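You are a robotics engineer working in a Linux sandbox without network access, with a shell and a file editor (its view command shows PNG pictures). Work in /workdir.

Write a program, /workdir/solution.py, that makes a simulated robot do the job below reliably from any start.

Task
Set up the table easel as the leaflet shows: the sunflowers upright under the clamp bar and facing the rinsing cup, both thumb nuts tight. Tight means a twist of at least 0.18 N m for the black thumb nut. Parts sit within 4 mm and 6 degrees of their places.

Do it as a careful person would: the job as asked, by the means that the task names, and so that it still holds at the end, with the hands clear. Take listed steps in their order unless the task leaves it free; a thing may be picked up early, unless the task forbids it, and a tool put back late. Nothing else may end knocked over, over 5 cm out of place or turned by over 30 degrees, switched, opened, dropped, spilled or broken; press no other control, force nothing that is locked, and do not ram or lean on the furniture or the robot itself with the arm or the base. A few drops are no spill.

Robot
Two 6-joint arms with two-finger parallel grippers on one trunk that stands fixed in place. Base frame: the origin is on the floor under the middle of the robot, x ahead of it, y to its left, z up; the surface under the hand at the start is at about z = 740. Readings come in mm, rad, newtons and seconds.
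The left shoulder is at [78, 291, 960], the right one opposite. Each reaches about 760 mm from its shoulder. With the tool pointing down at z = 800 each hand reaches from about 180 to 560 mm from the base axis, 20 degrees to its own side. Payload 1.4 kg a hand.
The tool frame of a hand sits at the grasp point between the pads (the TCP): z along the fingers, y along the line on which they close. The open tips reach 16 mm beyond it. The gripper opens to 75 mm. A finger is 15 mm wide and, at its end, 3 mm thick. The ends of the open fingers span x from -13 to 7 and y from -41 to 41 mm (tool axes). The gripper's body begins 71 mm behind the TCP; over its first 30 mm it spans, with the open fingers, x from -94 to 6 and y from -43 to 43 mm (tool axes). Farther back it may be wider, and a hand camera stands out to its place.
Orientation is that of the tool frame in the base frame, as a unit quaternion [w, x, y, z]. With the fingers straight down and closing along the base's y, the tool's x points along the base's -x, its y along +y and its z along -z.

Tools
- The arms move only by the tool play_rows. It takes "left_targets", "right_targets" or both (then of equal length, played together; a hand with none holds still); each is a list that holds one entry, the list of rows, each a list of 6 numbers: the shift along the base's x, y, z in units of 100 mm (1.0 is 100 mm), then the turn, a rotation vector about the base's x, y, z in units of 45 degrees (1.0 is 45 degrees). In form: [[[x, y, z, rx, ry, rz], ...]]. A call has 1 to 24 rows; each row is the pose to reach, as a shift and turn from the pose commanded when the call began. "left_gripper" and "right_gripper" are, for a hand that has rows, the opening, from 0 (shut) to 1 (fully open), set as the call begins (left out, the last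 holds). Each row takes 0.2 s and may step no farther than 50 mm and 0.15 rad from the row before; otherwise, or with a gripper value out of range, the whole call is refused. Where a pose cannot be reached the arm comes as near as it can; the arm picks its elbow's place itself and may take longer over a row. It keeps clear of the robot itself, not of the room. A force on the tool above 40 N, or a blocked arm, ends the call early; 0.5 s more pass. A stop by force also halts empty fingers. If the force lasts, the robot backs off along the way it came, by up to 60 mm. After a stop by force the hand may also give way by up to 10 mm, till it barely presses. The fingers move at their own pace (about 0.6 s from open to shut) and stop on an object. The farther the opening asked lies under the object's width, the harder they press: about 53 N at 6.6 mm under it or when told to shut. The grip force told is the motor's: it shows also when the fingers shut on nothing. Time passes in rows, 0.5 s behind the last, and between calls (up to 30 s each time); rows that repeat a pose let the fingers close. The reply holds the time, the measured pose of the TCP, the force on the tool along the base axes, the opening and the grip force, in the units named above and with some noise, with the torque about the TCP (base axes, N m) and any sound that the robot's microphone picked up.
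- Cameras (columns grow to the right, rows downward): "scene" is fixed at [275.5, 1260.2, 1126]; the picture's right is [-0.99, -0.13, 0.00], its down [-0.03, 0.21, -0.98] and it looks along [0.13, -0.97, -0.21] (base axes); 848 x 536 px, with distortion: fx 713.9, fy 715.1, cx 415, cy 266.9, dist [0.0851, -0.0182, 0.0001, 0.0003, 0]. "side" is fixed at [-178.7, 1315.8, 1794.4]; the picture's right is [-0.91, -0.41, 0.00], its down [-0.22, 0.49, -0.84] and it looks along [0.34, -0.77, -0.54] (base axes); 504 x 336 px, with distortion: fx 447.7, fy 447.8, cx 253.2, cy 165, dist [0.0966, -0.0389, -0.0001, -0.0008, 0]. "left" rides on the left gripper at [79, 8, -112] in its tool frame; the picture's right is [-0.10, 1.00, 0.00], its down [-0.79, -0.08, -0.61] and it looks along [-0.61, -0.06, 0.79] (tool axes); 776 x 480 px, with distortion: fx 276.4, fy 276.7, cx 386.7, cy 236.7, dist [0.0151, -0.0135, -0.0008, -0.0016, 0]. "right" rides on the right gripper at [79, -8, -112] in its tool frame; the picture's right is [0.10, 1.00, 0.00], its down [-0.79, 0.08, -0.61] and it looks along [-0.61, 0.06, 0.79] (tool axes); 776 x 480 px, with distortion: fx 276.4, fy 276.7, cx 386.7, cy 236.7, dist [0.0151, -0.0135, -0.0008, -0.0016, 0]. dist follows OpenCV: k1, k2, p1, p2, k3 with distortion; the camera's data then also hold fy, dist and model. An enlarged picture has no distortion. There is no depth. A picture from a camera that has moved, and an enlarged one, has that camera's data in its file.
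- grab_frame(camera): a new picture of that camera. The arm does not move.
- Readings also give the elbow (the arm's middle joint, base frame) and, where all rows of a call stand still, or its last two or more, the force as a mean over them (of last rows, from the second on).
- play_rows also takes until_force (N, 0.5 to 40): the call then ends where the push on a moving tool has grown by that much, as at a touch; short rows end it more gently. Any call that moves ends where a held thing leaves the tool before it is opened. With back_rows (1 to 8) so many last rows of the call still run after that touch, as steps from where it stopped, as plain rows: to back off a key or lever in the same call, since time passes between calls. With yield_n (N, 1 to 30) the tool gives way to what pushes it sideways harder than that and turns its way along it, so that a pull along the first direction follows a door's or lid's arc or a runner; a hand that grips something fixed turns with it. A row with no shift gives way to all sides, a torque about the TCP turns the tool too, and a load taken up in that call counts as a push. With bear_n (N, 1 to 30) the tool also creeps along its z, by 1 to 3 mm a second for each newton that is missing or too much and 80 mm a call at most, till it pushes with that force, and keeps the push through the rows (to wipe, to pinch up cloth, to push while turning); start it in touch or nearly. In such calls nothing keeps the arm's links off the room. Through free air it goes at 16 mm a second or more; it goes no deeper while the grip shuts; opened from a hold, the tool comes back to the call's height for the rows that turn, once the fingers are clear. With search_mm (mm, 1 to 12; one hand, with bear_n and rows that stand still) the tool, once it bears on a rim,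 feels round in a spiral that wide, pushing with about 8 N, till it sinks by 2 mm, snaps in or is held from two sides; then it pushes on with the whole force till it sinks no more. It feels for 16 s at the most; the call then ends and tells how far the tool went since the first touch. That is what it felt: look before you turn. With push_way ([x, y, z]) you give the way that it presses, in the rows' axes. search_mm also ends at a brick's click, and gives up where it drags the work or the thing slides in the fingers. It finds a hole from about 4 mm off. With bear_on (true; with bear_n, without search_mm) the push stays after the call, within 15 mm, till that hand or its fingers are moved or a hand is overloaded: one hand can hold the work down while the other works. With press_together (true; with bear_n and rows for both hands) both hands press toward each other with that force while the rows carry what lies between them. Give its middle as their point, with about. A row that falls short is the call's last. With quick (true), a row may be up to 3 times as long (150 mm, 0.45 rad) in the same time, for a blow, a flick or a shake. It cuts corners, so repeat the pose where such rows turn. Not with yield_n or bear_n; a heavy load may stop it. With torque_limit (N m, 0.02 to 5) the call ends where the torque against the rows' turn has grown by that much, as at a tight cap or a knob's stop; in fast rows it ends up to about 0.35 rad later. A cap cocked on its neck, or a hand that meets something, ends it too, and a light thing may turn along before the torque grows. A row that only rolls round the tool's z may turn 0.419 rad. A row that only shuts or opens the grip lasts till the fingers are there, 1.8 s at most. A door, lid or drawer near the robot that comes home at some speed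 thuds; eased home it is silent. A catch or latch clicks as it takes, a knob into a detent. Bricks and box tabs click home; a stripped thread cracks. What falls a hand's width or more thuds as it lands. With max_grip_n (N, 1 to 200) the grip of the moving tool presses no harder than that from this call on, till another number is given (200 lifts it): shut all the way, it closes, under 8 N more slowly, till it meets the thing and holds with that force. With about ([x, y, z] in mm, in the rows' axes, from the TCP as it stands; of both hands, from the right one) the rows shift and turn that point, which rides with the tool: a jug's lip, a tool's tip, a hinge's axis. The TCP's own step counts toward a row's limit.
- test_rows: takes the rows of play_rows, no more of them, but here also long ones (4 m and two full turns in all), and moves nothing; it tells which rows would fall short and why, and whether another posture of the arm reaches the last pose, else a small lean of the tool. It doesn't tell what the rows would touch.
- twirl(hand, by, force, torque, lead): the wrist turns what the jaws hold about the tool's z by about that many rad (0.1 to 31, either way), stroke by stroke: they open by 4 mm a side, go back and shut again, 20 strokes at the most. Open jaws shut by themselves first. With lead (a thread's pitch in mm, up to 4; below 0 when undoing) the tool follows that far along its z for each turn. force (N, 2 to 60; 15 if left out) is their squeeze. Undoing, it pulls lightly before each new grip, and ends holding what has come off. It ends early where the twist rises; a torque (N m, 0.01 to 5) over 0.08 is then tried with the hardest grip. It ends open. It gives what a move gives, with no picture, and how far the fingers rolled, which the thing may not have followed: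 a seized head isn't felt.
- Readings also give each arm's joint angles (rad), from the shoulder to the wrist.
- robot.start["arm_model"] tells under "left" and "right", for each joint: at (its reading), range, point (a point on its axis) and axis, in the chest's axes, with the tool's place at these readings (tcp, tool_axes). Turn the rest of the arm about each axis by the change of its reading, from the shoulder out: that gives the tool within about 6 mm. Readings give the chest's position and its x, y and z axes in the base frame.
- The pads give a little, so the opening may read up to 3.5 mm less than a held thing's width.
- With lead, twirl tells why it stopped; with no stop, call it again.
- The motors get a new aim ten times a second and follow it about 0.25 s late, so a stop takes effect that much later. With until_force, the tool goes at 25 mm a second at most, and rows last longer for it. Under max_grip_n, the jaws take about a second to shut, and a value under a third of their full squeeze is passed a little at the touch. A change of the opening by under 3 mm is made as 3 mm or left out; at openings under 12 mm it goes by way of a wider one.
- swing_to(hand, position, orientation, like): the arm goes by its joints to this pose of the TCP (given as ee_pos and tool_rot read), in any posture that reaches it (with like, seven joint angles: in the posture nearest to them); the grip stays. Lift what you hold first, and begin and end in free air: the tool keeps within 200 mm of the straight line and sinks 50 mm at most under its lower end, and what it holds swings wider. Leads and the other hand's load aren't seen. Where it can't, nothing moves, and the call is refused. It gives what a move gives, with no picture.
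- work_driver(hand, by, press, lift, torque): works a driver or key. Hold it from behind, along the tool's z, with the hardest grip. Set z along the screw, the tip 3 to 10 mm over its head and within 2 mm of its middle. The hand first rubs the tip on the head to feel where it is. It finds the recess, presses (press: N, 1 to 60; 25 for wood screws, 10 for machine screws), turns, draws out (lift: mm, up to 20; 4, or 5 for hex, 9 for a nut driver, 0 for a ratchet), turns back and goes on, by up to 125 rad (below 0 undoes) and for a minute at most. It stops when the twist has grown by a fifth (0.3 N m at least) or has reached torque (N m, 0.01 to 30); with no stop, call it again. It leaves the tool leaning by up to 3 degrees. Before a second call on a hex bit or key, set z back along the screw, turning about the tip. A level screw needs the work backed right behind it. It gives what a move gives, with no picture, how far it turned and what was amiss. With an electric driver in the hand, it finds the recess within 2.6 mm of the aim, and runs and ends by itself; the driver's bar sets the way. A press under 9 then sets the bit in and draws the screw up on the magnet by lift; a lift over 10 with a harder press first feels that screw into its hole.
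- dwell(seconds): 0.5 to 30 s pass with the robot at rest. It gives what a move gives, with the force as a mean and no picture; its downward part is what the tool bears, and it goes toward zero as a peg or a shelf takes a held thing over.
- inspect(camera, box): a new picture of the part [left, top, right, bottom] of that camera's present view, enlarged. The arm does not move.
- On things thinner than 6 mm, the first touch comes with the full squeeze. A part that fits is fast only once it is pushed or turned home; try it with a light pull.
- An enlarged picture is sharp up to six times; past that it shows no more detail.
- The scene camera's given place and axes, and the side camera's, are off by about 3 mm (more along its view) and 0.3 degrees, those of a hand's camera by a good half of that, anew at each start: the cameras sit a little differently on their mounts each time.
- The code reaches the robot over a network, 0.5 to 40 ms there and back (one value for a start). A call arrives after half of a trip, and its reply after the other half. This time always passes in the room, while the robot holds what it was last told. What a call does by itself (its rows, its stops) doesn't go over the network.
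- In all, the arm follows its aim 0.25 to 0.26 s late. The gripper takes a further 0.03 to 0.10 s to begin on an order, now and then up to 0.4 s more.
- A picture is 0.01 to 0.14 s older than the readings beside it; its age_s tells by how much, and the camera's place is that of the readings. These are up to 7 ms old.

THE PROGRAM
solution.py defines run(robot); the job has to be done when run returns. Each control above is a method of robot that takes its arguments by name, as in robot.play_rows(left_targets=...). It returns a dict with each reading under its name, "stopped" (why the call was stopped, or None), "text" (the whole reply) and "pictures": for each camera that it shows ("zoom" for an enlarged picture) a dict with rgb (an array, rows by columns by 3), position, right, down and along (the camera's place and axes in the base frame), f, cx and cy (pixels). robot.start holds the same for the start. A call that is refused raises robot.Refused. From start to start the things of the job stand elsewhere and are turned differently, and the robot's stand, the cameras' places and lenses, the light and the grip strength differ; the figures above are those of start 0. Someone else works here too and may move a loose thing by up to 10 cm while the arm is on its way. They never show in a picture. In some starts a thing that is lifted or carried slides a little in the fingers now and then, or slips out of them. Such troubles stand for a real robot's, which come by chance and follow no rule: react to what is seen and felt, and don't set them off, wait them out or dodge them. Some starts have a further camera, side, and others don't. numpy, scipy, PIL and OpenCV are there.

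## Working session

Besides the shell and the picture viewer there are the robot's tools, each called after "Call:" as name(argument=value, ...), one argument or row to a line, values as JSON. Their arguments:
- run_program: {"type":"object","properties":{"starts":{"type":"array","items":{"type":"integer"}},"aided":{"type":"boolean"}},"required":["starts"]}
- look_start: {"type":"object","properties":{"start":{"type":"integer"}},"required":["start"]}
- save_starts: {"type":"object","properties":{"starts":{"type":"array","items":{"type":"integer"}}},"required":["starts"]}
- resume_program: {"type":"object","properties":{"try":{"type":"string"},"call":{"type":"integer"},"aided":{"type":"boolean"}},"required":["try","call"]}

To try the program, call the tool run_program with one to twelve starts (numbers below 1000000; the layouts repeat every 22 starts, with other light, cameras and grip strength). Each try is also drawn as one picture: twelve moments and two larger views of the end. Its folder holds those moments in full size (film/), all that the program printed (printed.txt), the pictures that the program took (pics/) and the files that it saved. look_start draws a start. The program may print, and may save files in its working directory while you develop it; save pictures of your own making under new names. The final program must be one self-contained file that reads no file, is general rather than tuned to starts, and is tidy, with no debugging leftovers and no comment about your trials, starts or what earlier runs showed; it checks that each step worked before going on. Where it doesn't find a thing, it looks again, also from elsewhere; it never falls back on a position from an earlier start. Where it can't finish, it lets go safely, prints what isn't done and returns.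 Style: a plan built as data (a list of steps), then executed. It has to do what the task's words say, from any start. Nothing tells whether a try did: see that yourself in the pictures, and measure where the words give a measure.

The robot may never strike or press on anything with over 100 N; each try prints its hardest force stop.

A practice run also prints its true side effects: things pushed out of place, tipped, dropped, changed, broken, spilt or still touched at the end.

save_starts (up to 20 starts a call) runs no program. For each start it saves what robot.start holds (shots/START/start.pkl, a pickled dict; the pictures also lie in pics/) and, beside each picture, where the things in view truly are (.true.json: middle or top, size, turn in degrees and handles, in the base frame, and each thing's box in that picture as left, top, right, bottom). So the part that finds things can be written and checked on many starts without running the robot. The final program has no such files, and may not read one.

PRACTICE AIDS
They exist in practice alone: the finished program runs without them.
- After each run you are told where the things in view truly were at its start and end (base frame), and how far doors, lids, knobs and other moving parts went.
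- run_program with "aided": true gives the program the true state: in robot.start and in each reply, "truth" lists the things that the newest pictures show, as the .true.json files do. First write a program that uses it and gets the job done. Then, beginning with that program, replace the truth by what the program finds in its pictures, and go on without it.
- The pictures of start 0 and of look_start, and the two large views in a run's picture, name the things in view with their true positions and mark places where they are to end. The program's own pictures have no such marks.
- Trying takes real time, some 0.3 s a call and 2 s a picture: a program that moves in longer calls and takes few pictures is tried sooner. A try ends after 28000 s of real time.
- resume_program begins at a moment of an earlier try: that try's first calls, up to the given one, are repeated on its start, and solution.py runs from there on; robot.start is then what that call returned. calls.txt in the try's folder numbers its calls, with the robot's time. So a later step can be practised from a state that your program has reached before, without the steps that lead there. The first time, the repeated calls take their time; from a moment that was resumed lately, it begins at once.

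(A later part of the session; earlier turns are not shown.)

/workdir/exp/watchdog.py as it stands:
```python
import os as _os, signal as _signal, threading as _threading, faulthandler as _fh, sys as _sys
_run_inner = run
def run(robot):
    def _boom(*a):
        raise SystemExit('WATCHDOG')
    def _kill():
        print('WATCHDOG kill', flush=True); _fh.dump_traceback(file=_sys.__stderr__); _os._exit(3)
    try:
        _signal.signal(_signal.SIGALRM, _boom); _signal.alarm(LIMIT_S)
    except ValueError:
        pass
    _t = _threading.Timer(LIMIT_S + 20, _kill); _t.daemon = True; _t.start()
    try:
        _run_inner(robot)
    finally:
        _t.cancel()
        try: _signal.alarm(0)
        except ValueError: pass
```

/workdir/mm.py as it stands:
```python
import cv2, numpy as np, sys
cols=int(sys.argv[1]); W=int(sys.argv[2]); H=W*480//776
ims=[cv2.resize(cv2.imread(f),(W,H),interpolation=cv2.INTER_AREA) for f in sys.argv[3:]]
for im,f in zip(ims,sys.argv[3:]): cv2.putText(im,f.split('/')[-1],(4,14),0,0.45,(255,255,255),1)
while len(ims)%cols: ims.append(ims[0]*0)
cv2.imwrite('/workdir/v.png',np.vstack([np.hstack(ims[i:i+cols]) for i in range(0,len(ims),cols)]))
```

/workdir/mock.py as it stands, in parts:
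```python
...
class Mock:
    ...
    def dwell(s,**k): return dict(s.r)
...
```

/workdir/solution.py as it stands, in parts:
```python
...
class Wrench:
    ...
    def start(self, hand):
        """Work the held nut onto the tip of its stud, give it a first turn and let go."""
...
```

```bash
cd /workdir; cat src/d_world.py src/h_site.py
```

```text
# ---------------------------------------------------------------- what is known of the scene

SEEN = 0.62
PIVOT = np.array([400.0, 0.0, 850.0])
PLAY = np.array([0.12, 0.05, 0.02, 0.03, 0.10, 0.06]) * DEG
WOBBLE = np.array([0.07, 0.07, 0.07, 0.16, 0.13, 0.09]) * DEG
# An arm's errors: joint offsets, their slopes, passing errors, base shift and tilt, camera shift and tilt.
OFFSET, SLOPE, PASSING, BASE, MOUNT = (slice(6 * k, 6 * k + 6) for k in range(5))
ARM_DOUBT = np.r_[np.array([1.2, 0.8, 0.8, 2.0, 2.0, 2.0]) * DEG, np.array([0.2, 0.3, 0.2, 0.3, 0.45, 0.15]) * DEG,
                  WOBBLE, 6.0, 6.0, 5.0, 0.4 * DEG, 0.7 * DEG, 1e-5, 1.5, 1.5, 2.2, np.full(3, 0.2 * DEG)]
CAMERA_DOUBT = np.r_[3.0, 3.0, 5.0, np.full(3, 0.3 * DEG)]
PARTS = dict(foot="foot", leaflet="leaflet", canvas="canvas", block="block", ledge="ledge", post1="post", post2="post",
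             clamp="clamp", head="head", cup="cup", nut1="nut", nut2="nut")


def doubt(shift, turn):
    """Standard deviations of a pose: millimetres along and degrees about three axes."""
    return np.r_[np.ones(3) * shift, np.ones(3) * turn * DEG]


def carry(T, point=(0, 0, 0)):
    """Maps a small shift and turn in a frame's own axes, about a point of it, to one about PIVOT in base axes."""
    R = T[:3, :3]
    return np.block([[R, skew(apply(T, point) - PIVOT) @ R], [np.zeros((3, 3)), R]])


def nudge(T, x, point=(0, 0, 0)):
    R, point = rot(x[3:]), np.asarray(point, float)
    return T @ pose(x[:3] + point - R @ point, R)


def besides(screens, part):
    return [body for owner, bodies in screens.items() if owner is not part for body in bodies]


class Part:
    """A thing and its pose (`local`) in its parent's frame: the room (None), a hand or the foot."""

    def __init__(self, name, kind, first):
        self.name, self.kind, self.shape = name, kind, SHAPES[kind]
        self.at = slice(first, first + 6)
        self.parent = self.local = self.rest = self.last = None
        self.sure = self.fitted = self.dropped = False
        self.misses = 0

    @property
    def known(self):
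        return self.local is not None


class World:
    """A Kalman filter over the arms' errors, the cameras' errors and the poses of the parts."""

    def __init__(self, start):
        self.arm = {"left": 0, "right": 30}
        self.fixed = {"scene": slice(60, 66), "side": slice(66, 72)}
        self.parts = {name: Part(name, kind, 72 + 6 * k) for k, (name, kind) in enumerate(PARTS.items())}
        self.x = np.zeros(72 + 6 * len(PARTS))
        self.P = np.diag(np.r_[ARM_DOUBT, ARM_DOUBT, CAMERA_DOUBT, CAMERA_DOUBT, np.ones(6 * len(PARTS))] ** 2)
        self.lens = {name: View(picture) for name, picture in start["pictures"].items()}
        self.q, self.play, self.mount, self.opening = {}, {}, {}, {}
        self.flex = {hand: np.zeros(6) for hand in SIDE}
        for hand in SIDE:
            self.errors(hand)[OFFSET][1], self.errors(hand)[BASE][4] = 0.6 * DEG, -0.8 * DEG
            self.q[hand], self.play[hand] = joints_of(hand, start["arm_model"][hand]["at"]), np.zeros(6)
            self.mount[hand] = inv(forward(hand, self.q[hand])) @ self.lens[hand].given
            self.opening[hand] = start[hand + "_width"]

    def errors(self, hand):
        return self.x[self.arm[hand]:self.arm[hand] + 30]

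    def present(self):
        return [part for part in self.parts.values() if part.known]

    def held(self, hand):
        return next((part for part in self.parts.values() if part.parent == hand), None)

    def assembly(self, part):
        """A part and the rigid parts that are fitted to it."""
        return [part] + [p for p in self.present() if p.parent is part and p.fitted and p.kind != "canvas"]

    def carrier(self, part):
        """The hand that carries a part, by itself or by what it sits on; None if it stands on the table."""
        return self.carrier(part.parent) if isinstance(part.parent, Part) else part.parent

    # The arms

    @staticmethod
    def bends(q):
        bend = q - (0.0, 0.4, 1.5, 1.0, 0.0, 0.0)
        bend[..., 3] = np.tanh(3 * (math.pi - q[..., 1:4].sum(-1)) - 1.0)
        return bend

    def twist(self, hand, q):
        e = self.errors(hand)
        return e[OFFSET] + e[SLOPE] * self.bends(q) + e[PASSING] + self.play[hand] + self.flex[hand]

    def base(self, hand):
        return nudge(np.eye(4), self.errors(hand)[BASE], arm_base(hand))

    def tool(self, hand, q=None):
        """The tool's true pose at these joint readings."""
        q = self.q[hand] if q is None else q
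        return self.base(hand) @ forward(hand, q + self.twist(hand, q))

    def joints(self, hand, T):
        """The joint readings at which the tool truly has this pose."""
        q = inverse(hand, inv(self.base(hand)) @ T)
        return q - self.twist(hand, q - self.twist(hand, q))

    def balls(self, hand, q=None, palm=True):
        """Centres and radii of balls that cover an arm."""
        q = self.q[hand] if q is None else q
        points, axes, T = chain(hand, q + self.twist(hand, q))
        centres, radii = arm_balls(points, axes)
        if palm:
            centres, radii = np.vstack([centres, apply(T, PALM_BALLS[:, :3])]), np.r_[radii, PALM_BALLS[:, 3]]
        return apply(self.base(hand), centres), radii

    def moved(self, hand, q):
        step = q - self.q[hand]
        self.q[hand] = q
        self.play[hand] = np.clip(self.play[hand] - step, -PLAY, PLAY)
        kept = np.exp(-np.maximum(np.abs(step) - 0.0012, 0) / 0.06 - max(np.linalg.norm(step) - 0.003, 0) / 0.3)
        i = np.arange(6) + self.arm[hand] + PASSING.start
        self.x[i] *= kept
        self.P[i] *= kept[:, None]
        self.P[:, i] *= kept
        self.P[i, i] += WOBBLE ** 2 * (1 - kept ** 2)

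    def flexed(self, hand, flex):
        """The links bend under a push by this much more than the joints read."""
        self.mistrust(hand, np.minimum(0.4 * np.abs(flex - self.flex[hand]), WOBBLE))
        self.flex[hand] = flex

    def mistrust(self, hand, sigma):
        """An arm's joints may be off by this much more."""
        i = np.arange(6) + self.arm[hand] + PASSING.start
        self.P[i, i] += np.square(sigma)

    # Frames: a hand's name, a part, or None for the room

    def place(self, frame):
        if frame is None:
            return np.eye(4)
        return self.tool(frame) if isinstance(frame, str) else self.place(frame.parent) @ frame.local

    def sensitivity(self, frame):
        if isinstance(frame, Part):
            J = self.sensitivity(frame.parent)
            J[:, frame.at] = carry(self.place(frame), frame.shape.middle)
            return J
        J = np.zeros((6, len(self.x)))
        if frame is not None:
            q, base = self.q[frame], self.base(frame)
            points, axes, _ = chain(frame, q + self.twist(frame, q))
            axes = axes @ base[:3, :3].T
            joints = np.vstack([np.cross(axes, PIVOT - apply(base, points)).T, axes.T])
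            J[:, self.arm[frame]:self.arm[frame] + 24] = np.hstack(
                [joints, joints * self.bends(q), joints, carry(base, arm_base(frame))])
        return J

    def camera(self, name):
        if name in SIDE:
            return nudge(self.tool(name) @ self.mount[name], self.errors(name)[MOUNT])
        return nudge(self.lens[name].given, self.x[self.fixed[name]])

    def camera_sensitivity(self, name):
        J = self.sensitivity(name if name in SIDE else None)
        at = slice(self.arm[name] + MOUNT.start, self.arm[name] + MOUNT.stop) if name in SIDE else self.fixed[name]
        J[:, at] = carry(self.camera(name))
        return J

    # Changing what is known

    def remember(self):
        return self.x.copy(), self.P.copy(), [part.local for part in self.parts.values()]

    def recall(self, memory):
        self.x, self.P = memory[0].copy(), memory[1].copy()
        for part, local in zip(self.parts.values(), memory[2]):
            part.local = local

    def put(self, part, parent, local, sigma):
        part.parent, part.local, part.sure, part.misses = parent, local, True, 0
        self.P[part.at] = self.P[:, part.at] = 0.0
        self.loosen(part, sigma)

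    def loosen(self, part, sigma, axes=None):
        """The part may have moved by sigma along and about the given axes (its own, if none are given)."""
        A = np.eye(6) if axes is None else np.linalg.solve(carry(self.place(part), part.shape.middle), carry(axes))
        self.P[part.at, part.at] += A @ np.diag(np.square(sigma)) @ A.T

    def sway(self, degrees):
        """Each post may have leaned by so much in its mortise, taking along all that is on it."""
        A = np.zeros((len(self.x), 2, 2))
        for part in self.present():
            if part.parent is self.parts["foot"] and part.kind != "cup":
                x, _, z = apply(part.local, part.shape.middle) - (BEAM_TOP - MORTISE / 2) * EZ
                bar = part.kind not in ("post", "nut")
                for k, side in enumerate(np.array([-0.5, 0.5]) / POST_X):
                    share = 0.5 + side * x
                    moves = np.array([[-z * share * EY, share * EX - bar * side * z * EZ],
                                      [z * share * EX, (not bar) * share * EY]])
                    A[part.at, k] = (moves @ part.local[:3, :3]).reshape(2, 6).T
        A = A.reshape(-1, 4) * degrees * DEG
        self.P += A @ A.T

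    def attach(self, part, parent):
        T = self.place(part)
        A = np.eye(len(self.x))
        change = self.sensitivity(part.parent) - self.sensitivity(parent)
        A[part.at] += np.linalg.solve(carry(T, part.shape.middle), change)
        self.P = A @ self.P @ A.T
        part.parent, part.local = parent, inv(self.place(parent)) @ T

    def relabel(self, part, turn):
        """Give a symmetric part another of its equivalent frames."""
        A = np.kron(np.eye(2), turn[:3, :3].T)
        part.local = part.local @ turn
        self.P[part.at] = A @ self.P[part.at]
        self.P[:, part.at] = self.P[:, part.at] @ A.T

    def learn(self, J, information, pull):
        PJ = self.P @ J.T
        gain = PJ @ np.linalg.inv(np.eye(len(J)) + information @ J @ PJ)
        dx = gain @ pull
        self.P -= gain @ information @ PJ.T
        self.P = (self.P + self.P.T) / 2
        self.x[:72] += dx[:72]
        for part in self.present():
            part.local = nudge(part.local, dx[part.at], part.shape.middle)

    def assume(self, part, frame, local, axes, sigma):
        """Take in that a part has this pose in a frame, to within sigma along and about the given axes."""
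        J = np.linalg.solve(carry(axes), self.sensitivity(part) - self.sensitivity(frame))
        D = inv(axes) @ self.place(frame) @ local @ inv(self.place(part)) @ axes
        self.learn(J, np.diag(sigma ** -2.0), np.r_[D[:3, 3], rotvec(D[:3, :3])] / sigma ** 2)

    # Pictures

    def arm_bodies(self, hand, q=None, margin=6.0, opening=None):
        q = self.q[hand] if q is None else q
        T, half = self.tool(hand, q), (self.opening[hand] if opening is None else opening) / 2
        bodies = [(FINGERS[s], T @ pose((0, s * half, 0)), margin / 3) for s in (-1, 1)]
        bodies += [(solid, T, margin) for solid in PALM]
        return bodies + [(BALL, pose(c), r) for c, r in zip(*self.balls(hand, q, palm=False))]

    def screens(self, camera, q=None):
        """Everything that may stand in a camera's way, by owner; for a hand's camera, with that arm in posture q."""
        bodies = {part: [(solid, T, -0.6) for T in [self.place(part)] for solid in part.shape.solids]
                  for part in self.present() if part.sure}
        for hand in SIDE:
            arm = self.arm_bodies(hand, q if hand == camera else None)
            bodies[hand] = arm[:4] + arm[6:] if hand == camera else arm
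        return {**bodies, None: [(CHEST, np.eye(4), 5.0)]}

    def fit(self, view, camera, part, screens=None, spread=None):
        T = self.place(part)
        J = np.linalg.solve(carry(pose(apply(T, part.shape.middle))),
                            self.sensitivity(part) - self.camera_sensitivity(camera))
        spread = J @ self.P @ J.T if spread is None else spread
        bodies = besides(screens or self.screens(camera), part)
        return J, align(view, self.camera(camera), part.shape, T, spread, bodies)

    def take_in(self, part, J, fit):
        floor = np.diag((doubt(1.0, 0.3) if part.kind == "leaflet" else doubt(0.08, 0.04)) ** 2)
        trust = 0.3 if part.kind in ("leaflet", "canvas") else 1.0
        soften = np.linalg.inv(np.eye(6) + fit.information @ floor) * trust
        self.learn(J, soften @ fit.information, soften @ fit.pull)

    def see(self, view, camera, parts=None):
        """Refine the parts from a picture; returns the fit of each that should show in it."""
        result, screens = {}, self.screens(camera)
        for part in parts or sorted(self.present(), key=lambda p: (p.shape.wood_below < 0, -p.shape.radius)):
            J, fit = self.fit(view, camera, part, screens) if part.sure else (None, None)
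            if fit is None:
                continue
            result[part.name] = fit
            if fit.found > SEEN:
                self.take_in(part, J, fit)
                if np.abs(fit.error[:3]).max() > 1.0:
                    screens = self.screens(camera)
        return result
# ---------------------------------------------------------------- where the foot should stand

MOVE_COST, AWKWARD, HOPELESS = 1.5, -5.0, -40.0
SITES = np.array([flat_pose(x, y, a * DEG)
                  for x in range(350, 600, 25) for y in range(-250, 251, 25) for a in range(0, 360, 15)])


class Siting:
    """Weighs, for the steps that are left, the places to which the foot could be moved."""

    def __init__(self, planner):
        self.planner, self.world, self.foot = planner, planner.world, planner.world.parts["foot"]
        self.ratings, self.rough = {}, {}
        posts = [self.world.parts[name] for name in ("post1", "post2")]
        plan = FloorPlan(planner.scene(self.foot, *posts), planner.rim)
        self.sites = SITES[plan.room(self.foot.shape, SITES, 25.0) > 14]

    def guess(self, name):
        """For each site: how well the arms reach a part's place there, going by their joints alone."""
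        if name not in self.rough:
            planner, part, seat = self.planner, self.world.parts[name], SEATS[name]
            grasps, fits, T = GRASPS[part.kind], planner.fits[name], self.world.place(part)
            best, relayed = np.full(len(self.sites), HOPELESS), planner.lying(part, T) - relay_cost(part)
            for hand in SIDE:
                picks = np.maximum(planner.picks(hand, part, T, planner.scene(part, self.foot)), relayed) + grasps.worth
                for g in np.flatnonzero(fits.any(1) & (picks > NONE)):
                    tools = self.sites[:, None] @ seat.pose @ grasps.poses[g, fits[g] | (part.kind == "nut")]
                    stages = np.array([tools, backoff(tools, 55.0), shifted(tools, (seat.mouths[0][0] + HOVER) * EZ)])
                    wrist = tools[..., :3, 3] - 200 * tools[..., :3, 2]
                    at_chest = (wrist[..., 0] < 240) & (wrist[..., 2] < 930)
                    scores = np.where(at_chest, NONE, ease(slack(inverse(hand, stages)).min(0) - 0.02))
                    scores = over_stroke(scores, GOOD_STROKE) if part.kind == "nut" else scores
                    best = np.maximum(best, scores.max(1) + picks[g])
            self.rough[name] = best
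        return self.rough[name]

    def rating(self, site, name):
        """The same for one site, with all that is in the way."""
        key = site.tobytes(), name
        if key not in self.ratings:
            part, easel = self.world.parts[name], self.planner.assembled(site, name)
            move = self.planner.transfer(part, site, {**self.planner.scene(part, *easel), **easel})
            self.ratings[key] = move.score if move else HOPELESS
        return self.ratings[key]

    @staticmethod
    def phases(names):
        """The steps to be done at the next site, and those before which the foot can be moved once more."""
        posts = [name for name in names if PARTS[name] == "post"]
        return (posts, names[len(posts):]) if posts else (names, [])

    def prospect(self, site, names, enough=NONE):
        """The score of all the steps from a site on; it is not worked out further once it is below `enough`."""
        (now, later), score = self.phases(names), 0.0
        for name in now:
            rating = self.rating(site, name)
            score += rating * (2.0 if name == names[0] and rating == HOPELESS else 1.0)
            if score < enough:
                return score
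        return score + (self.best(site, later, 3)[0] if later else 0.0)

    def best(self, here, names, patience=12):
        """The best score for the steps, and the move of the foot that it takes (None: it stays)."""
        easel = self.planner.assembled(here, names[0])
        scene, (now, later) = self.planner.scene(*easel), self.phases(names)
        room = FloorPlan(scene, self.planner.rim).room(self.foot.shape, self.sites, 25.0)
        roomy = np.where(room > 14, 1.2 * np.log(np.clip(room / 70, 0.1, 1.0)), NONE)
        guess = sum(map(self.guess, now)) + roomy - MOVE_COST
        if later:
            afterwards = sum(map(self.guess, later))
            guess += np.maximum(afterwards, 0.8 * afterwards.max(initial=NONE) + 0.2 * afterwards - MOVE_COST)
        score, move, tried = self.prospect(here, names), None, 0
        for site in varied(self.sites, guess, 10 * patience):
            if tried >= (3 if score > HOPELESS else patience) or guess[(self.sites == site).all((1, 2))] < score:
                break
            riders = {part: inv(here) @ T for part, T in easel.items() if part is not self.foot}
            way = self.foot_move(here, site, scene, riders)
            if way:
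                tried, prospect = tried + 1, self.prospect(site, names, score + MOVE_COST) - MOVE_COST
                if prospect > score:
                    score, move = prospect, way
        return score, move

    def early_move(self, here, names):
        """A move that brings one of the parts nearer now, because it would be awkward to get once the easel stands."""
        planner, move = self.planner, self.best(here, names)[1]
        site = move[1][-1] if move else here
        awkward = (name for name in names if name != "canvas" and self.rating(site, name) < AWKWARD)
        for part in map(self.world.parts.get, awkward):
            easel, T, scene = planner.assembled(site, part.name), self.world.place(part), planner.scene(part)
            later, anyhow = {**planner.scene(part, *easel), **easel}, GRASPS[part.kind].worth - relay_cost(part)
            if max(planner.picks(hand, part, T, later).max() for hand in SIDE) < -1.0:
                uses = {hand: np.maximum(use, anyhow) for hand, use in planner.uses(part, site, later).items()}
                move = next(planner.relays(part, T, scene, uses, later), None) or planner.haul(part, T, scene, uses)
                if move and move.score > self.rating(site, part.name) + 0.5:
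                    return move
        return None

    def foot_move(self, here, site, scene, riders):
        """A hold and a way: the foot slides where that is free; while it is bare it may be lifted over things."""
        world, foot, grasps = self.world, self.foot, GRASPS["foot"]
        shift, turn, best = site[:3, 3] - here[:3, 3], wrap(yaw_of(site) - yaw_of(here)), None
        for rise in (0.0,) if riders else (0.0, 42.0):
            tall = {p: T for p, T in scene.items() if apply(T, p.shape.corners)[:, 2].max() > TABLE + rise - 14}
            plan = FloorPlan(tall, self.planner.rim)
            for angle in (turn, turn - math.copysign(2 * math.pi, turn)):
                way = np.array([shifted(turned(here, s * angle * EZ, here[:3, 3]), s * shift)
                                for s in np.linspace(0, 1, 13)])
                if abs(angle) > 4.0 or plan.room(foot.shape, way[1:], overhang=45.0).min() < 8:
                    continue
                way = np.concatenate([[here], shifted(way, rise * EZ), [site]])
                for hand in SIDE:
                    q = world.joints(hand, way[:, None] @ grasps.poses[:, 0])
                    steady = np.abs(np.diff(q[1:-1], axis=0)).max((0, 2)) < 0.7
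                    steady &= (grasps.worth > -0.6) | (rise == 0)
                    scores = np.where(steady, ease(slack(q).min(0)) + grasps.worth, NONE) - rise / 60
                    for T in (here, site):
                        around = {**scene, **{part: T @ local for part, local in riders.items()}}
                        better = scores > (best[0].score if best else NONE)
                        scores += self.planner.holds(hand, foot, T, around, 1.0, better[:, None])[:, 0]
                    space = Space(world, hand, grasps.widths[0], scene=scene, alone=True)
                    for g in np.argsort(-scores)[:4]:
                        if scores[g] > (best[0].score if best else NONE) and space.clearance(q[:, g]).min() > 6:
                            best = Hold(hand, g, grasps.poses[g, 0], grasps.widths[g], 0.0, scores[g]), way
        return best
```

```bash
cd /workdir; for n in 37 38 43 45; do echo "== $n"; cat runs/026_start$n/printed.txt | head -40; done; sed -n 570,592p runs/026_start38/calls.txt | cut -c1-300; ls runs/026_start38
```

```text
== 37
stand the easel within reach: the right arm stopped: stopped in row 2 (right hand): the force on the tool passed its limit at 40 N (the readings are from after the stop); the commanded pose is now the measured one
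A thumb nut is drawn tight with 0.35 N m.
A thumb nut is drawn tight with 0.34 N m.
The easel is set up.
== 38
put the head bar on the studs: the head slipped out of the fingers
tighten the first thumb nut: the right arm stopped: it fell short of its aim
tighten the first thumb nut: the right arm stopped: it fell short of its aim
A thumb nut is drawn tight with 0.31 N m.
A thumb nut is drawn tight with 0.30 N m.
The easel is set up.
== 43
put the second upright into the foot: the post slipped out of the fingers
slide the clamp bar onto the canvas: the left arm stopped: it fell short of its aim
tighten the first thumb nut: the right arm stopped: it fell short of its aim
tighten the first thumb nut: the right arm stopped: it fell short of its aim
tighten the first thumb nut: the fingers did not get hold of the nut
tighten the first thumb nut: the right arm stopped: it fell short of its aim
tighten the first thumb nut: the right arm stopped: it fell short of its aim
tighten the first thumb nut: the right arm stopped: it fell short of its aim
A thumb nut is drawn tight with 0.35 N m.
A thumb nut is drawn tight with 0.38 N m.
The easel is set up.
== 45
put the first upright into the foot: the post is not where it was expected
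tighten the first thumb nut: the nut does not go on its stud
tighten the first thumb nut: the left arm stopped: it fell short of its aim
tighten the first thumb nut: the left arm stopped: it fell short of its aim
A thumb nut is drawn tight with 0.35 N m.
A thumb nut is drawn tight with 0.33 N m.
The easel is set up.
570 654.4 s play_rows
571 655.3 s play_rows
572 656.1 s play_rows
573 656.9 s play_rows
574 657.6 s play_rows
575 658.3 s play_rows
576 659.1 s play_rows
577 659.1 s grab_frame
578 659.1 s grab_frame
579 659.1 s grab_frame
580 659.2 s grab_frame
581 660.2 s play_rows
582 661.1 s play_rows
583 662.6 s play_rows
584 664.0 s play_rows
585 665.6 s play_rows
586 665.6 s grab_frame
587 665.7 s grab_frame
588 665.7 s grab_frame
589 665.7 s grab_frame
590 667.1 s play_rows
591 667.1 s inspect
592 667.1 s inspect
calls.txt
film
film.png
pics
printed.txt
solution.py
```

```bash
cd /workdir; cat ev.py; python3 ev.py runs/026_start38 | tail; python3 ev.py runs/026_start43 | tail -20; python3 ev.py runs/026_start45 | tail; sed -n 540,577p runs/026_start38/calls.txt | tr '\n' ';'; ls runs/026_start38/pics | tail -5; cat b.sh build.py | head -120
```

```text
import sys,glob,json,os
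for d in sys.argv[1:]:
    L=[l.split() for l in open(d+'/calls.txt')]; k=0; n=0; out=[]
    for i,l in enumerate(L):
        if l[3] in('grab_frame','inspect'): n+=1
        if l[3]=='grab_frame' and L[i-1][3]!='grab_frame': out.append(f"call {l[0]} t {l[1]} pic {n}")
    print(d,'; '.join(out))
runs/026_start38 call 1 t 1.1 pic 1; call 18 t 15.4 pic 16; call 291 t 302.7 pic 115; call 577 t 659.1 pic 211; call 586 t 665.6 pic 215
runs/026_start43 call 1 t 1.1 pic 1; call 18 t 16.8 pic 16; call 100 t 120.9 pic 48; call 364 t 412.3 pic 142; call 467 t 514.1 pic 185; call 477 t 517.4 pic 192; call 493 t 528.7 pic 199; call 503 t 532.1 pic 206; call 513 t 535.6 pic 213; call 523 t 539.4 pic 220
runs/026_start45 call 1 t 1.1 pic 1; call 18 t 15.5 pic 16; call 45 t 72.8 pic 28; call 440 t 490.1 pic 160; call 536 t 598.0 pic 186; call 545 t 604.7 pic 190
540 604.4 s inspect;541 605.2 s play_rows;542 605.9 s play_rows;543 607.6 s play_rows;544 612.0 s play_rows;545 612.7 s play_rows;546 613.6 s play_rows;547 617.4 s play_rows;548 617.4 s inspect;549 618.2 s play_rows;550 619.9 s play_rows;551 623.7 s play_rows;552 624.5 s play_rows;553 625.4 s play_rows;554 629.2 s play_rows;555 629.2 s inspect;556 630.0 s play_rows;557 631.8 s play_rows;558 636.3 s play_rows;559 637.0 s play_rows;560 637.9 s play_rows;561 641.7 s play_rows;562 641.7 s inspect;563 642.6 s play_rows;564 644.5 s play_rows;565 647.8 s play_rows;566 648.8 s play_rows;567 649.7 s play_rows;568 653.4 s play_rows;569 653.4 s inspect;570 654.4 s play_rows;571 655.3 s play_rows;572 656.1 s play_rows;573 656.9 s play_rows;574 657.6 s play_rows;575 658.3 s play_rows;576 659.1 s play_rows;577 659.1 s grab_frame;968_zoom.png
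973_zoom.json
973_zoom.png
974_zoom.json
974_zoom.png
#!/bin/bash
cd /workdir; python3 build.py ${1:-6000} src/*.py exp/aid.py exp/dev.py exp/log.py exp/y2.py
import sys, glob
def build(parts, limit, out='/workdir/solution.py'):
    txt=''
    for p in parts:
        txt+=open(p).read().rstrip('\n')+'\n\n\n'
    if limit: txt+=f'LIMIT_S = {limit}\n'+open('/workdir/exp/watchdog.py').read()
    open(out,'w').write(txt.rstrip('\n')+'\n')
    compile(txt,out,'exec')
if __name__=='__main__':
    build(sys.argv[2:], int(sys.argv[1]))
```

```bash
cd /workdir; ls runs/026_start38/pics | awk -F_ '$1>=560 && $1<=592' | tr '\n' ' '; cat runs/026_start38/pics/578*.json | head -40
```

```text
561_zoom.json 561_zoom.png 569_zoom.json 569_zoom.png 576_zoom.json 576_zoom.png 584_zoom.json 584_zoom.png cat: 'runs/026_start38/pics/578*.json': No such file or directory
```

```bash
cd /workdir; ls runs/026_start38/pics | grep png | sed -n 195,225p | tr '\n' ' '; wc -l runs/026_start38/calls.txt; ls runs/026_start38/pics | grep -c png
```

```text
474_zoom.png 483_zoom.png 490_zoom.png 496_zoom.png 504_zoom.png 511_zoom.png 518_zoom.png 525_zoom.png 533_zoom.png 540_zoom.png 546_zoom.png 555_zoom.png 561_zoom.png 569_zoom.png 576_zoom.png 584_zoom.png 593_zoom.png 600_zoom.png 607_zoom.png 615_zoom.png 623_left.png 624_right.png 625_scene.png 626_side.png 632_left.png 633_right.png 634_scene.png 635_side.png 637_zoom.png 638_zoom.png 640_zoom.png 919 runs/026_start38/calls.txt
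309
```

```bash
cd /workdir; R=runs/026_start38/pics; python3 mm.py 3 640 $R/615_zoom.png $R/623_left.png $R/624_right.png $R/625_scene.png $R/626_side.png $R/633_right.png; cat $R/624_right.json; cat $R/633_right.json
```

```text
{"position": [385.4, -132.3, 1015.2], "right": [-0.8515, 0.5133, -0.1069], "down": [-0.1121, 0.0209, 0.9935], "along": [0.5122, 0.8579, 0.0397], "f": 276.4, "cx": 386.7, "cy": 236.7, "fy": 276.7, "dist": [0.0151, -0.0135, -0.0008, -0.0016, 0], "model": "radial", "age_s": 0.026}{"position": [457.8, -193.5, 1073.1], "right": [-0.9778, -0.0696, -0.198], "down": [-0.2, 0.0239, 0.9795], "along": [-0.0635, 0.9973, -0.0373], "f": 276.4, "cx": 386.7, "cy": 236.7, "fy": 276.7, "dist": [0.0151, -0.0135, -0.0008, -0.0016, 0], "model": "radial", "age_s": 0.04}
```

View /workdir/v.png

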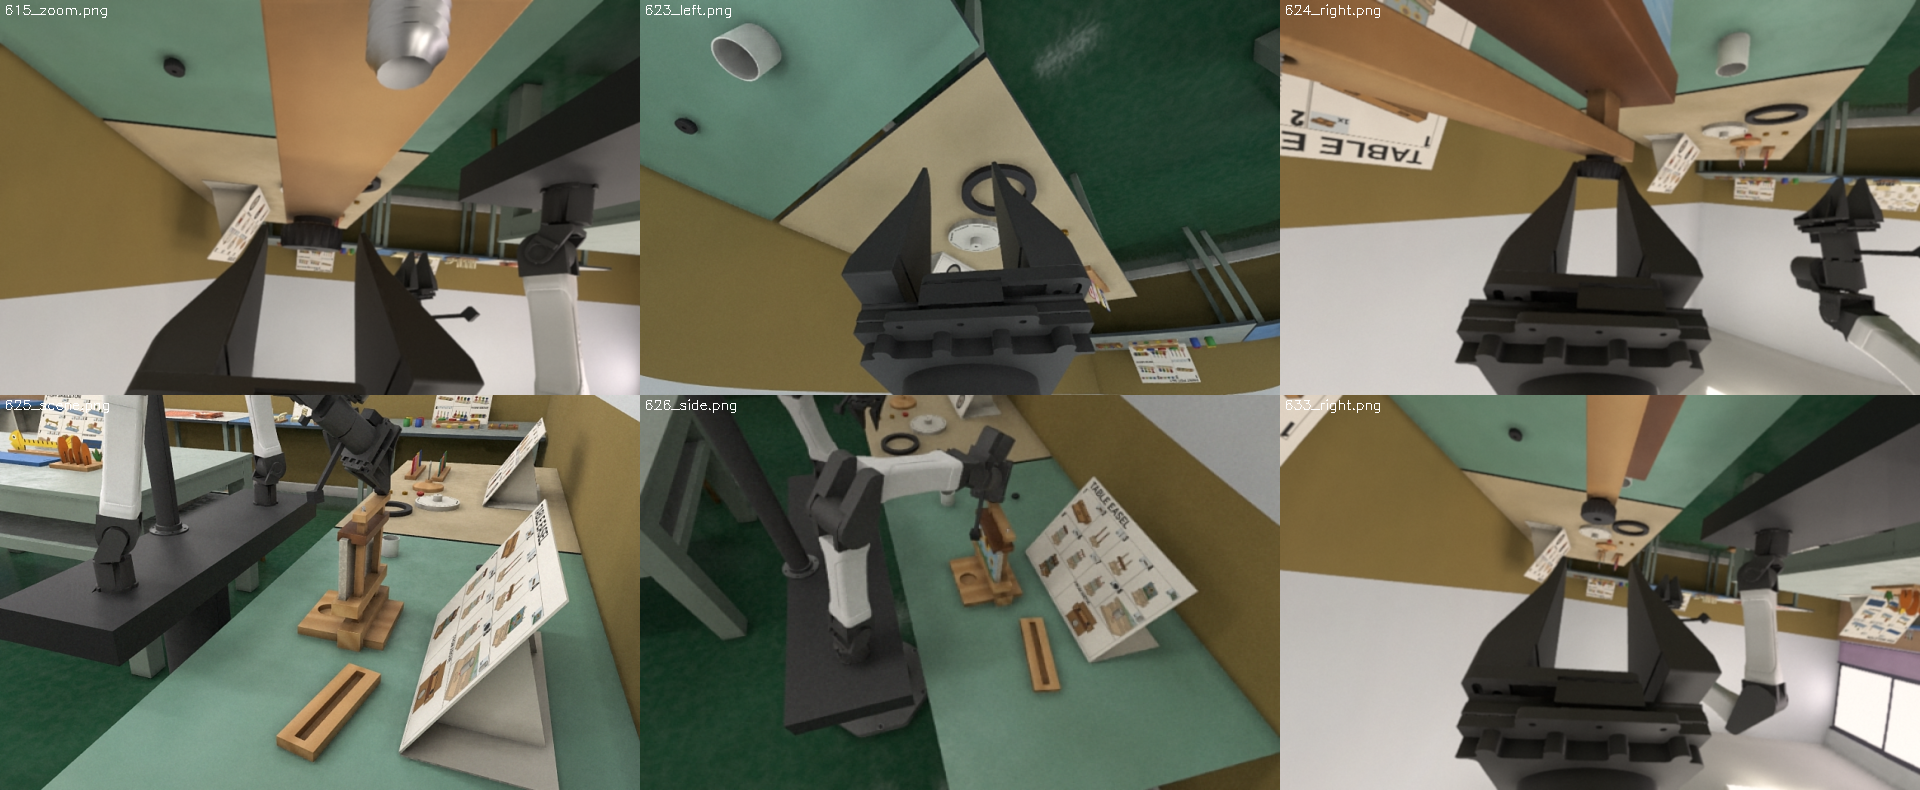

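```bash
cd /workdir; cat > probe.py <<'E'
def run(robot):
    print(robot.start.get("text"))
    print({k: v for k, v in robot.start.items() if k not in ("pictures", "text", "arm_model")})
    print(robot.dwell(seconds=1.0)["text"])
E
cp probe.py solution.py
```

```text
(no output)
```

Call:
resume_program(
  try="026_start38",
  call=576,
)

```text
start 38: the program ran to its end; ended at 661 s after 1 calls; force stops 0; side effects: te nut2 is still touched; picture: runs/027_start38/film.png
truly, at the start (base frame, mm): easel foot middle [472.0, -86.0, 760.0], turned -99.0 degrees; easel upright middle [341.0, 77.0, 747.0], turned -88.0 degrees; easel upright middle [454.0, 139.0, 747.0], turned -86.0 degrees; easel ledge middle [277.0, -188.0, 753.0], turned -88.0 degrees; sunflower canvas middle [485.0, -357.0, 811.0], turned -101.0 degrees; dark clamp bar middle [322.0, -450.0, 749.0], turned -68.0 degrees; easel head bar middle [294.0, 279.0, 747.0], turned 115.0 degrees; rinsing cup middle [416.0, 326.0, 765.0], turned -120.0 degrees; black thumb nut middle [657.0, 289.0, 747.0], turned 120.0 degrees; black thumb nut middle [572.0, 196.0, 747.0], turned 70.0 degrees; canvas block middle [485.0, -357.0, 749.0], turned -101.0 degrees; black rim ring middle [320.0, 750.0, 748.0], turned -90.0 degrees
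truly, at the end (base frame, mm): easel foot middle [431.0, -73.0, 760.0], turned -91.0 degrees; easel upright middle [458.0, -12.0, 874.0], turned -91.0 degrees; easel upright middle [456.0, -132.0, 874.0], turned -91.0 degrees; easel ledge middle [446.0, -72.0, 819.0], turned -91.0 degrees; sunflower canvas middle [435.0, -72.0, 883.0], turned -91.0 degrees; dark clamp bar middle [446.0, -71.0, 949.0], turned -91.0 degrees; easel head bar middle [458.0, -70.0, 987.0], turned 89.0 degrees; rinsing cup middle [416.0, 326.0, 765.0], turned -120.0 degrees; black thumb nut middle [657.0, 289.0, 747.0], turned 120.0 degrees; black thumb nut middle [459.0, -10.0, 1001.0], turned 146.0 degrees; leaflet middle [688.0, -201.0, 873.0], turned -89.0 degrees; black rim ring middle [320.0, 750.0, 748.0], turned -90.0 degrees; canvas block middle [484.0, -357.0, 749.0], turned -101.0 degrees
time: 659.1
left_ee_pos: [201.1, 497.3, 975.4]
left_tool_rot: [0.11, -0.456, 0.881, 0.057]
left_contact_force: [0.3, 0.0, -0.4]
left_ft_torque: [0.0, 0.01, 0.0]
left_width: 41.7
left_grasp_force: 0.1
left_joint angles: [-0.949, -0.176, 0.0, 1.99, 1.079, 1.573, 0.005]
left_elbow: [44.9, 279.0, 1219.9]
right_ee_pos: [456.1, -14.1, 1015.5]
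right_tool_rot: [0.412, -0.42, 0.783, 0.205]
right_contact_force: [3.7, 1.8, 8.7]
right_ft_torque: [0.16, 0.1, 0.09]
right_width: 26.7
right_grasp_force: 58.8
right_joint angles: [0.536, 0.211, 0.0, 1.702, 0.316, 1.234, -0.283]
right_elbow: [124.9, -262.0, 1218.1]
right joints allow a turn about the tool's z of: [2.443, -1.745]
chest position: [-0.2, 0.2, 960.0]
chest axes: [[1.0, 0.0, 0.0001], [0.0, 1.0, 0.0], [-0.0001, 0.0, 1.0]]
{'stopped': None, 'time': 659.1, 'left_ee_pos': [201.1, 497.3, 975.4], 'left_tool_rot': [0.11, -0.456, 0.881, 0.057], 'left_contact_force': [0.3, 0.0, -0.4], 'left_ft_torque': [0.0, 0.01, 0.0], 'left_width': 41.7, 'left_grasp_force': 0.1, 'left_joint angles': [-0.949, -0.176, 0.0, 1.99, 1.079, 1.573, 0.005], 'left_elbow': [44.9, 279.0, 1219.9], 'right_ee_pos': [456.1, -14.1, 1015.5], 'right_tool_rot': [0.412, -0.42, 0.783, 0.205], 'right_contact_force': [3.7, 1.8, 8.7], 'right_ft_torque': [0.16, 0.1, 0.09], 'right_width': 26.7, 'right_grasp_force': 58.8, 'right_joint angles': [0.536, 0.211, 0.0, 1.702, 0.316, 1.234, -0.283], 'right_elbow': [124.9, -262.0, 1218.1], "right joints allow a turn about the tool's z of": [2.443, -1.745], 'chest position': [-0.2, 0.2, 960.0], 'chest axes': [[1.0, 0.0, 0.0001], [0.0, 1.0, 0.0], [-0.0001, 0.0, 1.0]]}
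time: 660.6
left_ee_pos: [201.1, 497.3, 975.4]
left_tool_rot: [0.11, -0.456, 0.881, 0.057]
left_contact_force: [0.9, 0.1, 0.5]
left_mean force: [-0.01, -0.05, -0.27]
left_ft_torque: [0.0, -0.01, -0.02]
left_width: 41.7
left_grasp_force: 0.0
left_joint angles: [-0.949, -0.176, 0.0, 1.99, 1.079, 1.573, 0.005]
left_elbow: [44.9, 279.0, 1219.9]
right_ee_pos: [456.1, -14.1, 1015.4]
right_tool_rot: [0.412, -0.42, 0.782, 0.204]
right_contact_force: [2.6, 0.0, 7.0]
right_mean force: [2.86, 0.88, 7.52]
right_ft_torque: [0.16, 0.02, 0.11]
right_width: 26.7
right_grasp_force: 59.3
right_joint angles: [0.536, 0.211, 0.0, 1.702, 0.316, 1.234, -0.283]
right_elbow: [125.2, -261.1, 1218.0]
chest position: [-0.2, 0.2, 960.0]
chest axes: [[1.0, 0.0, 0.0001], [0.0, 1.0, 0.0], [-0.0001, 0.0, 1.0]]
```

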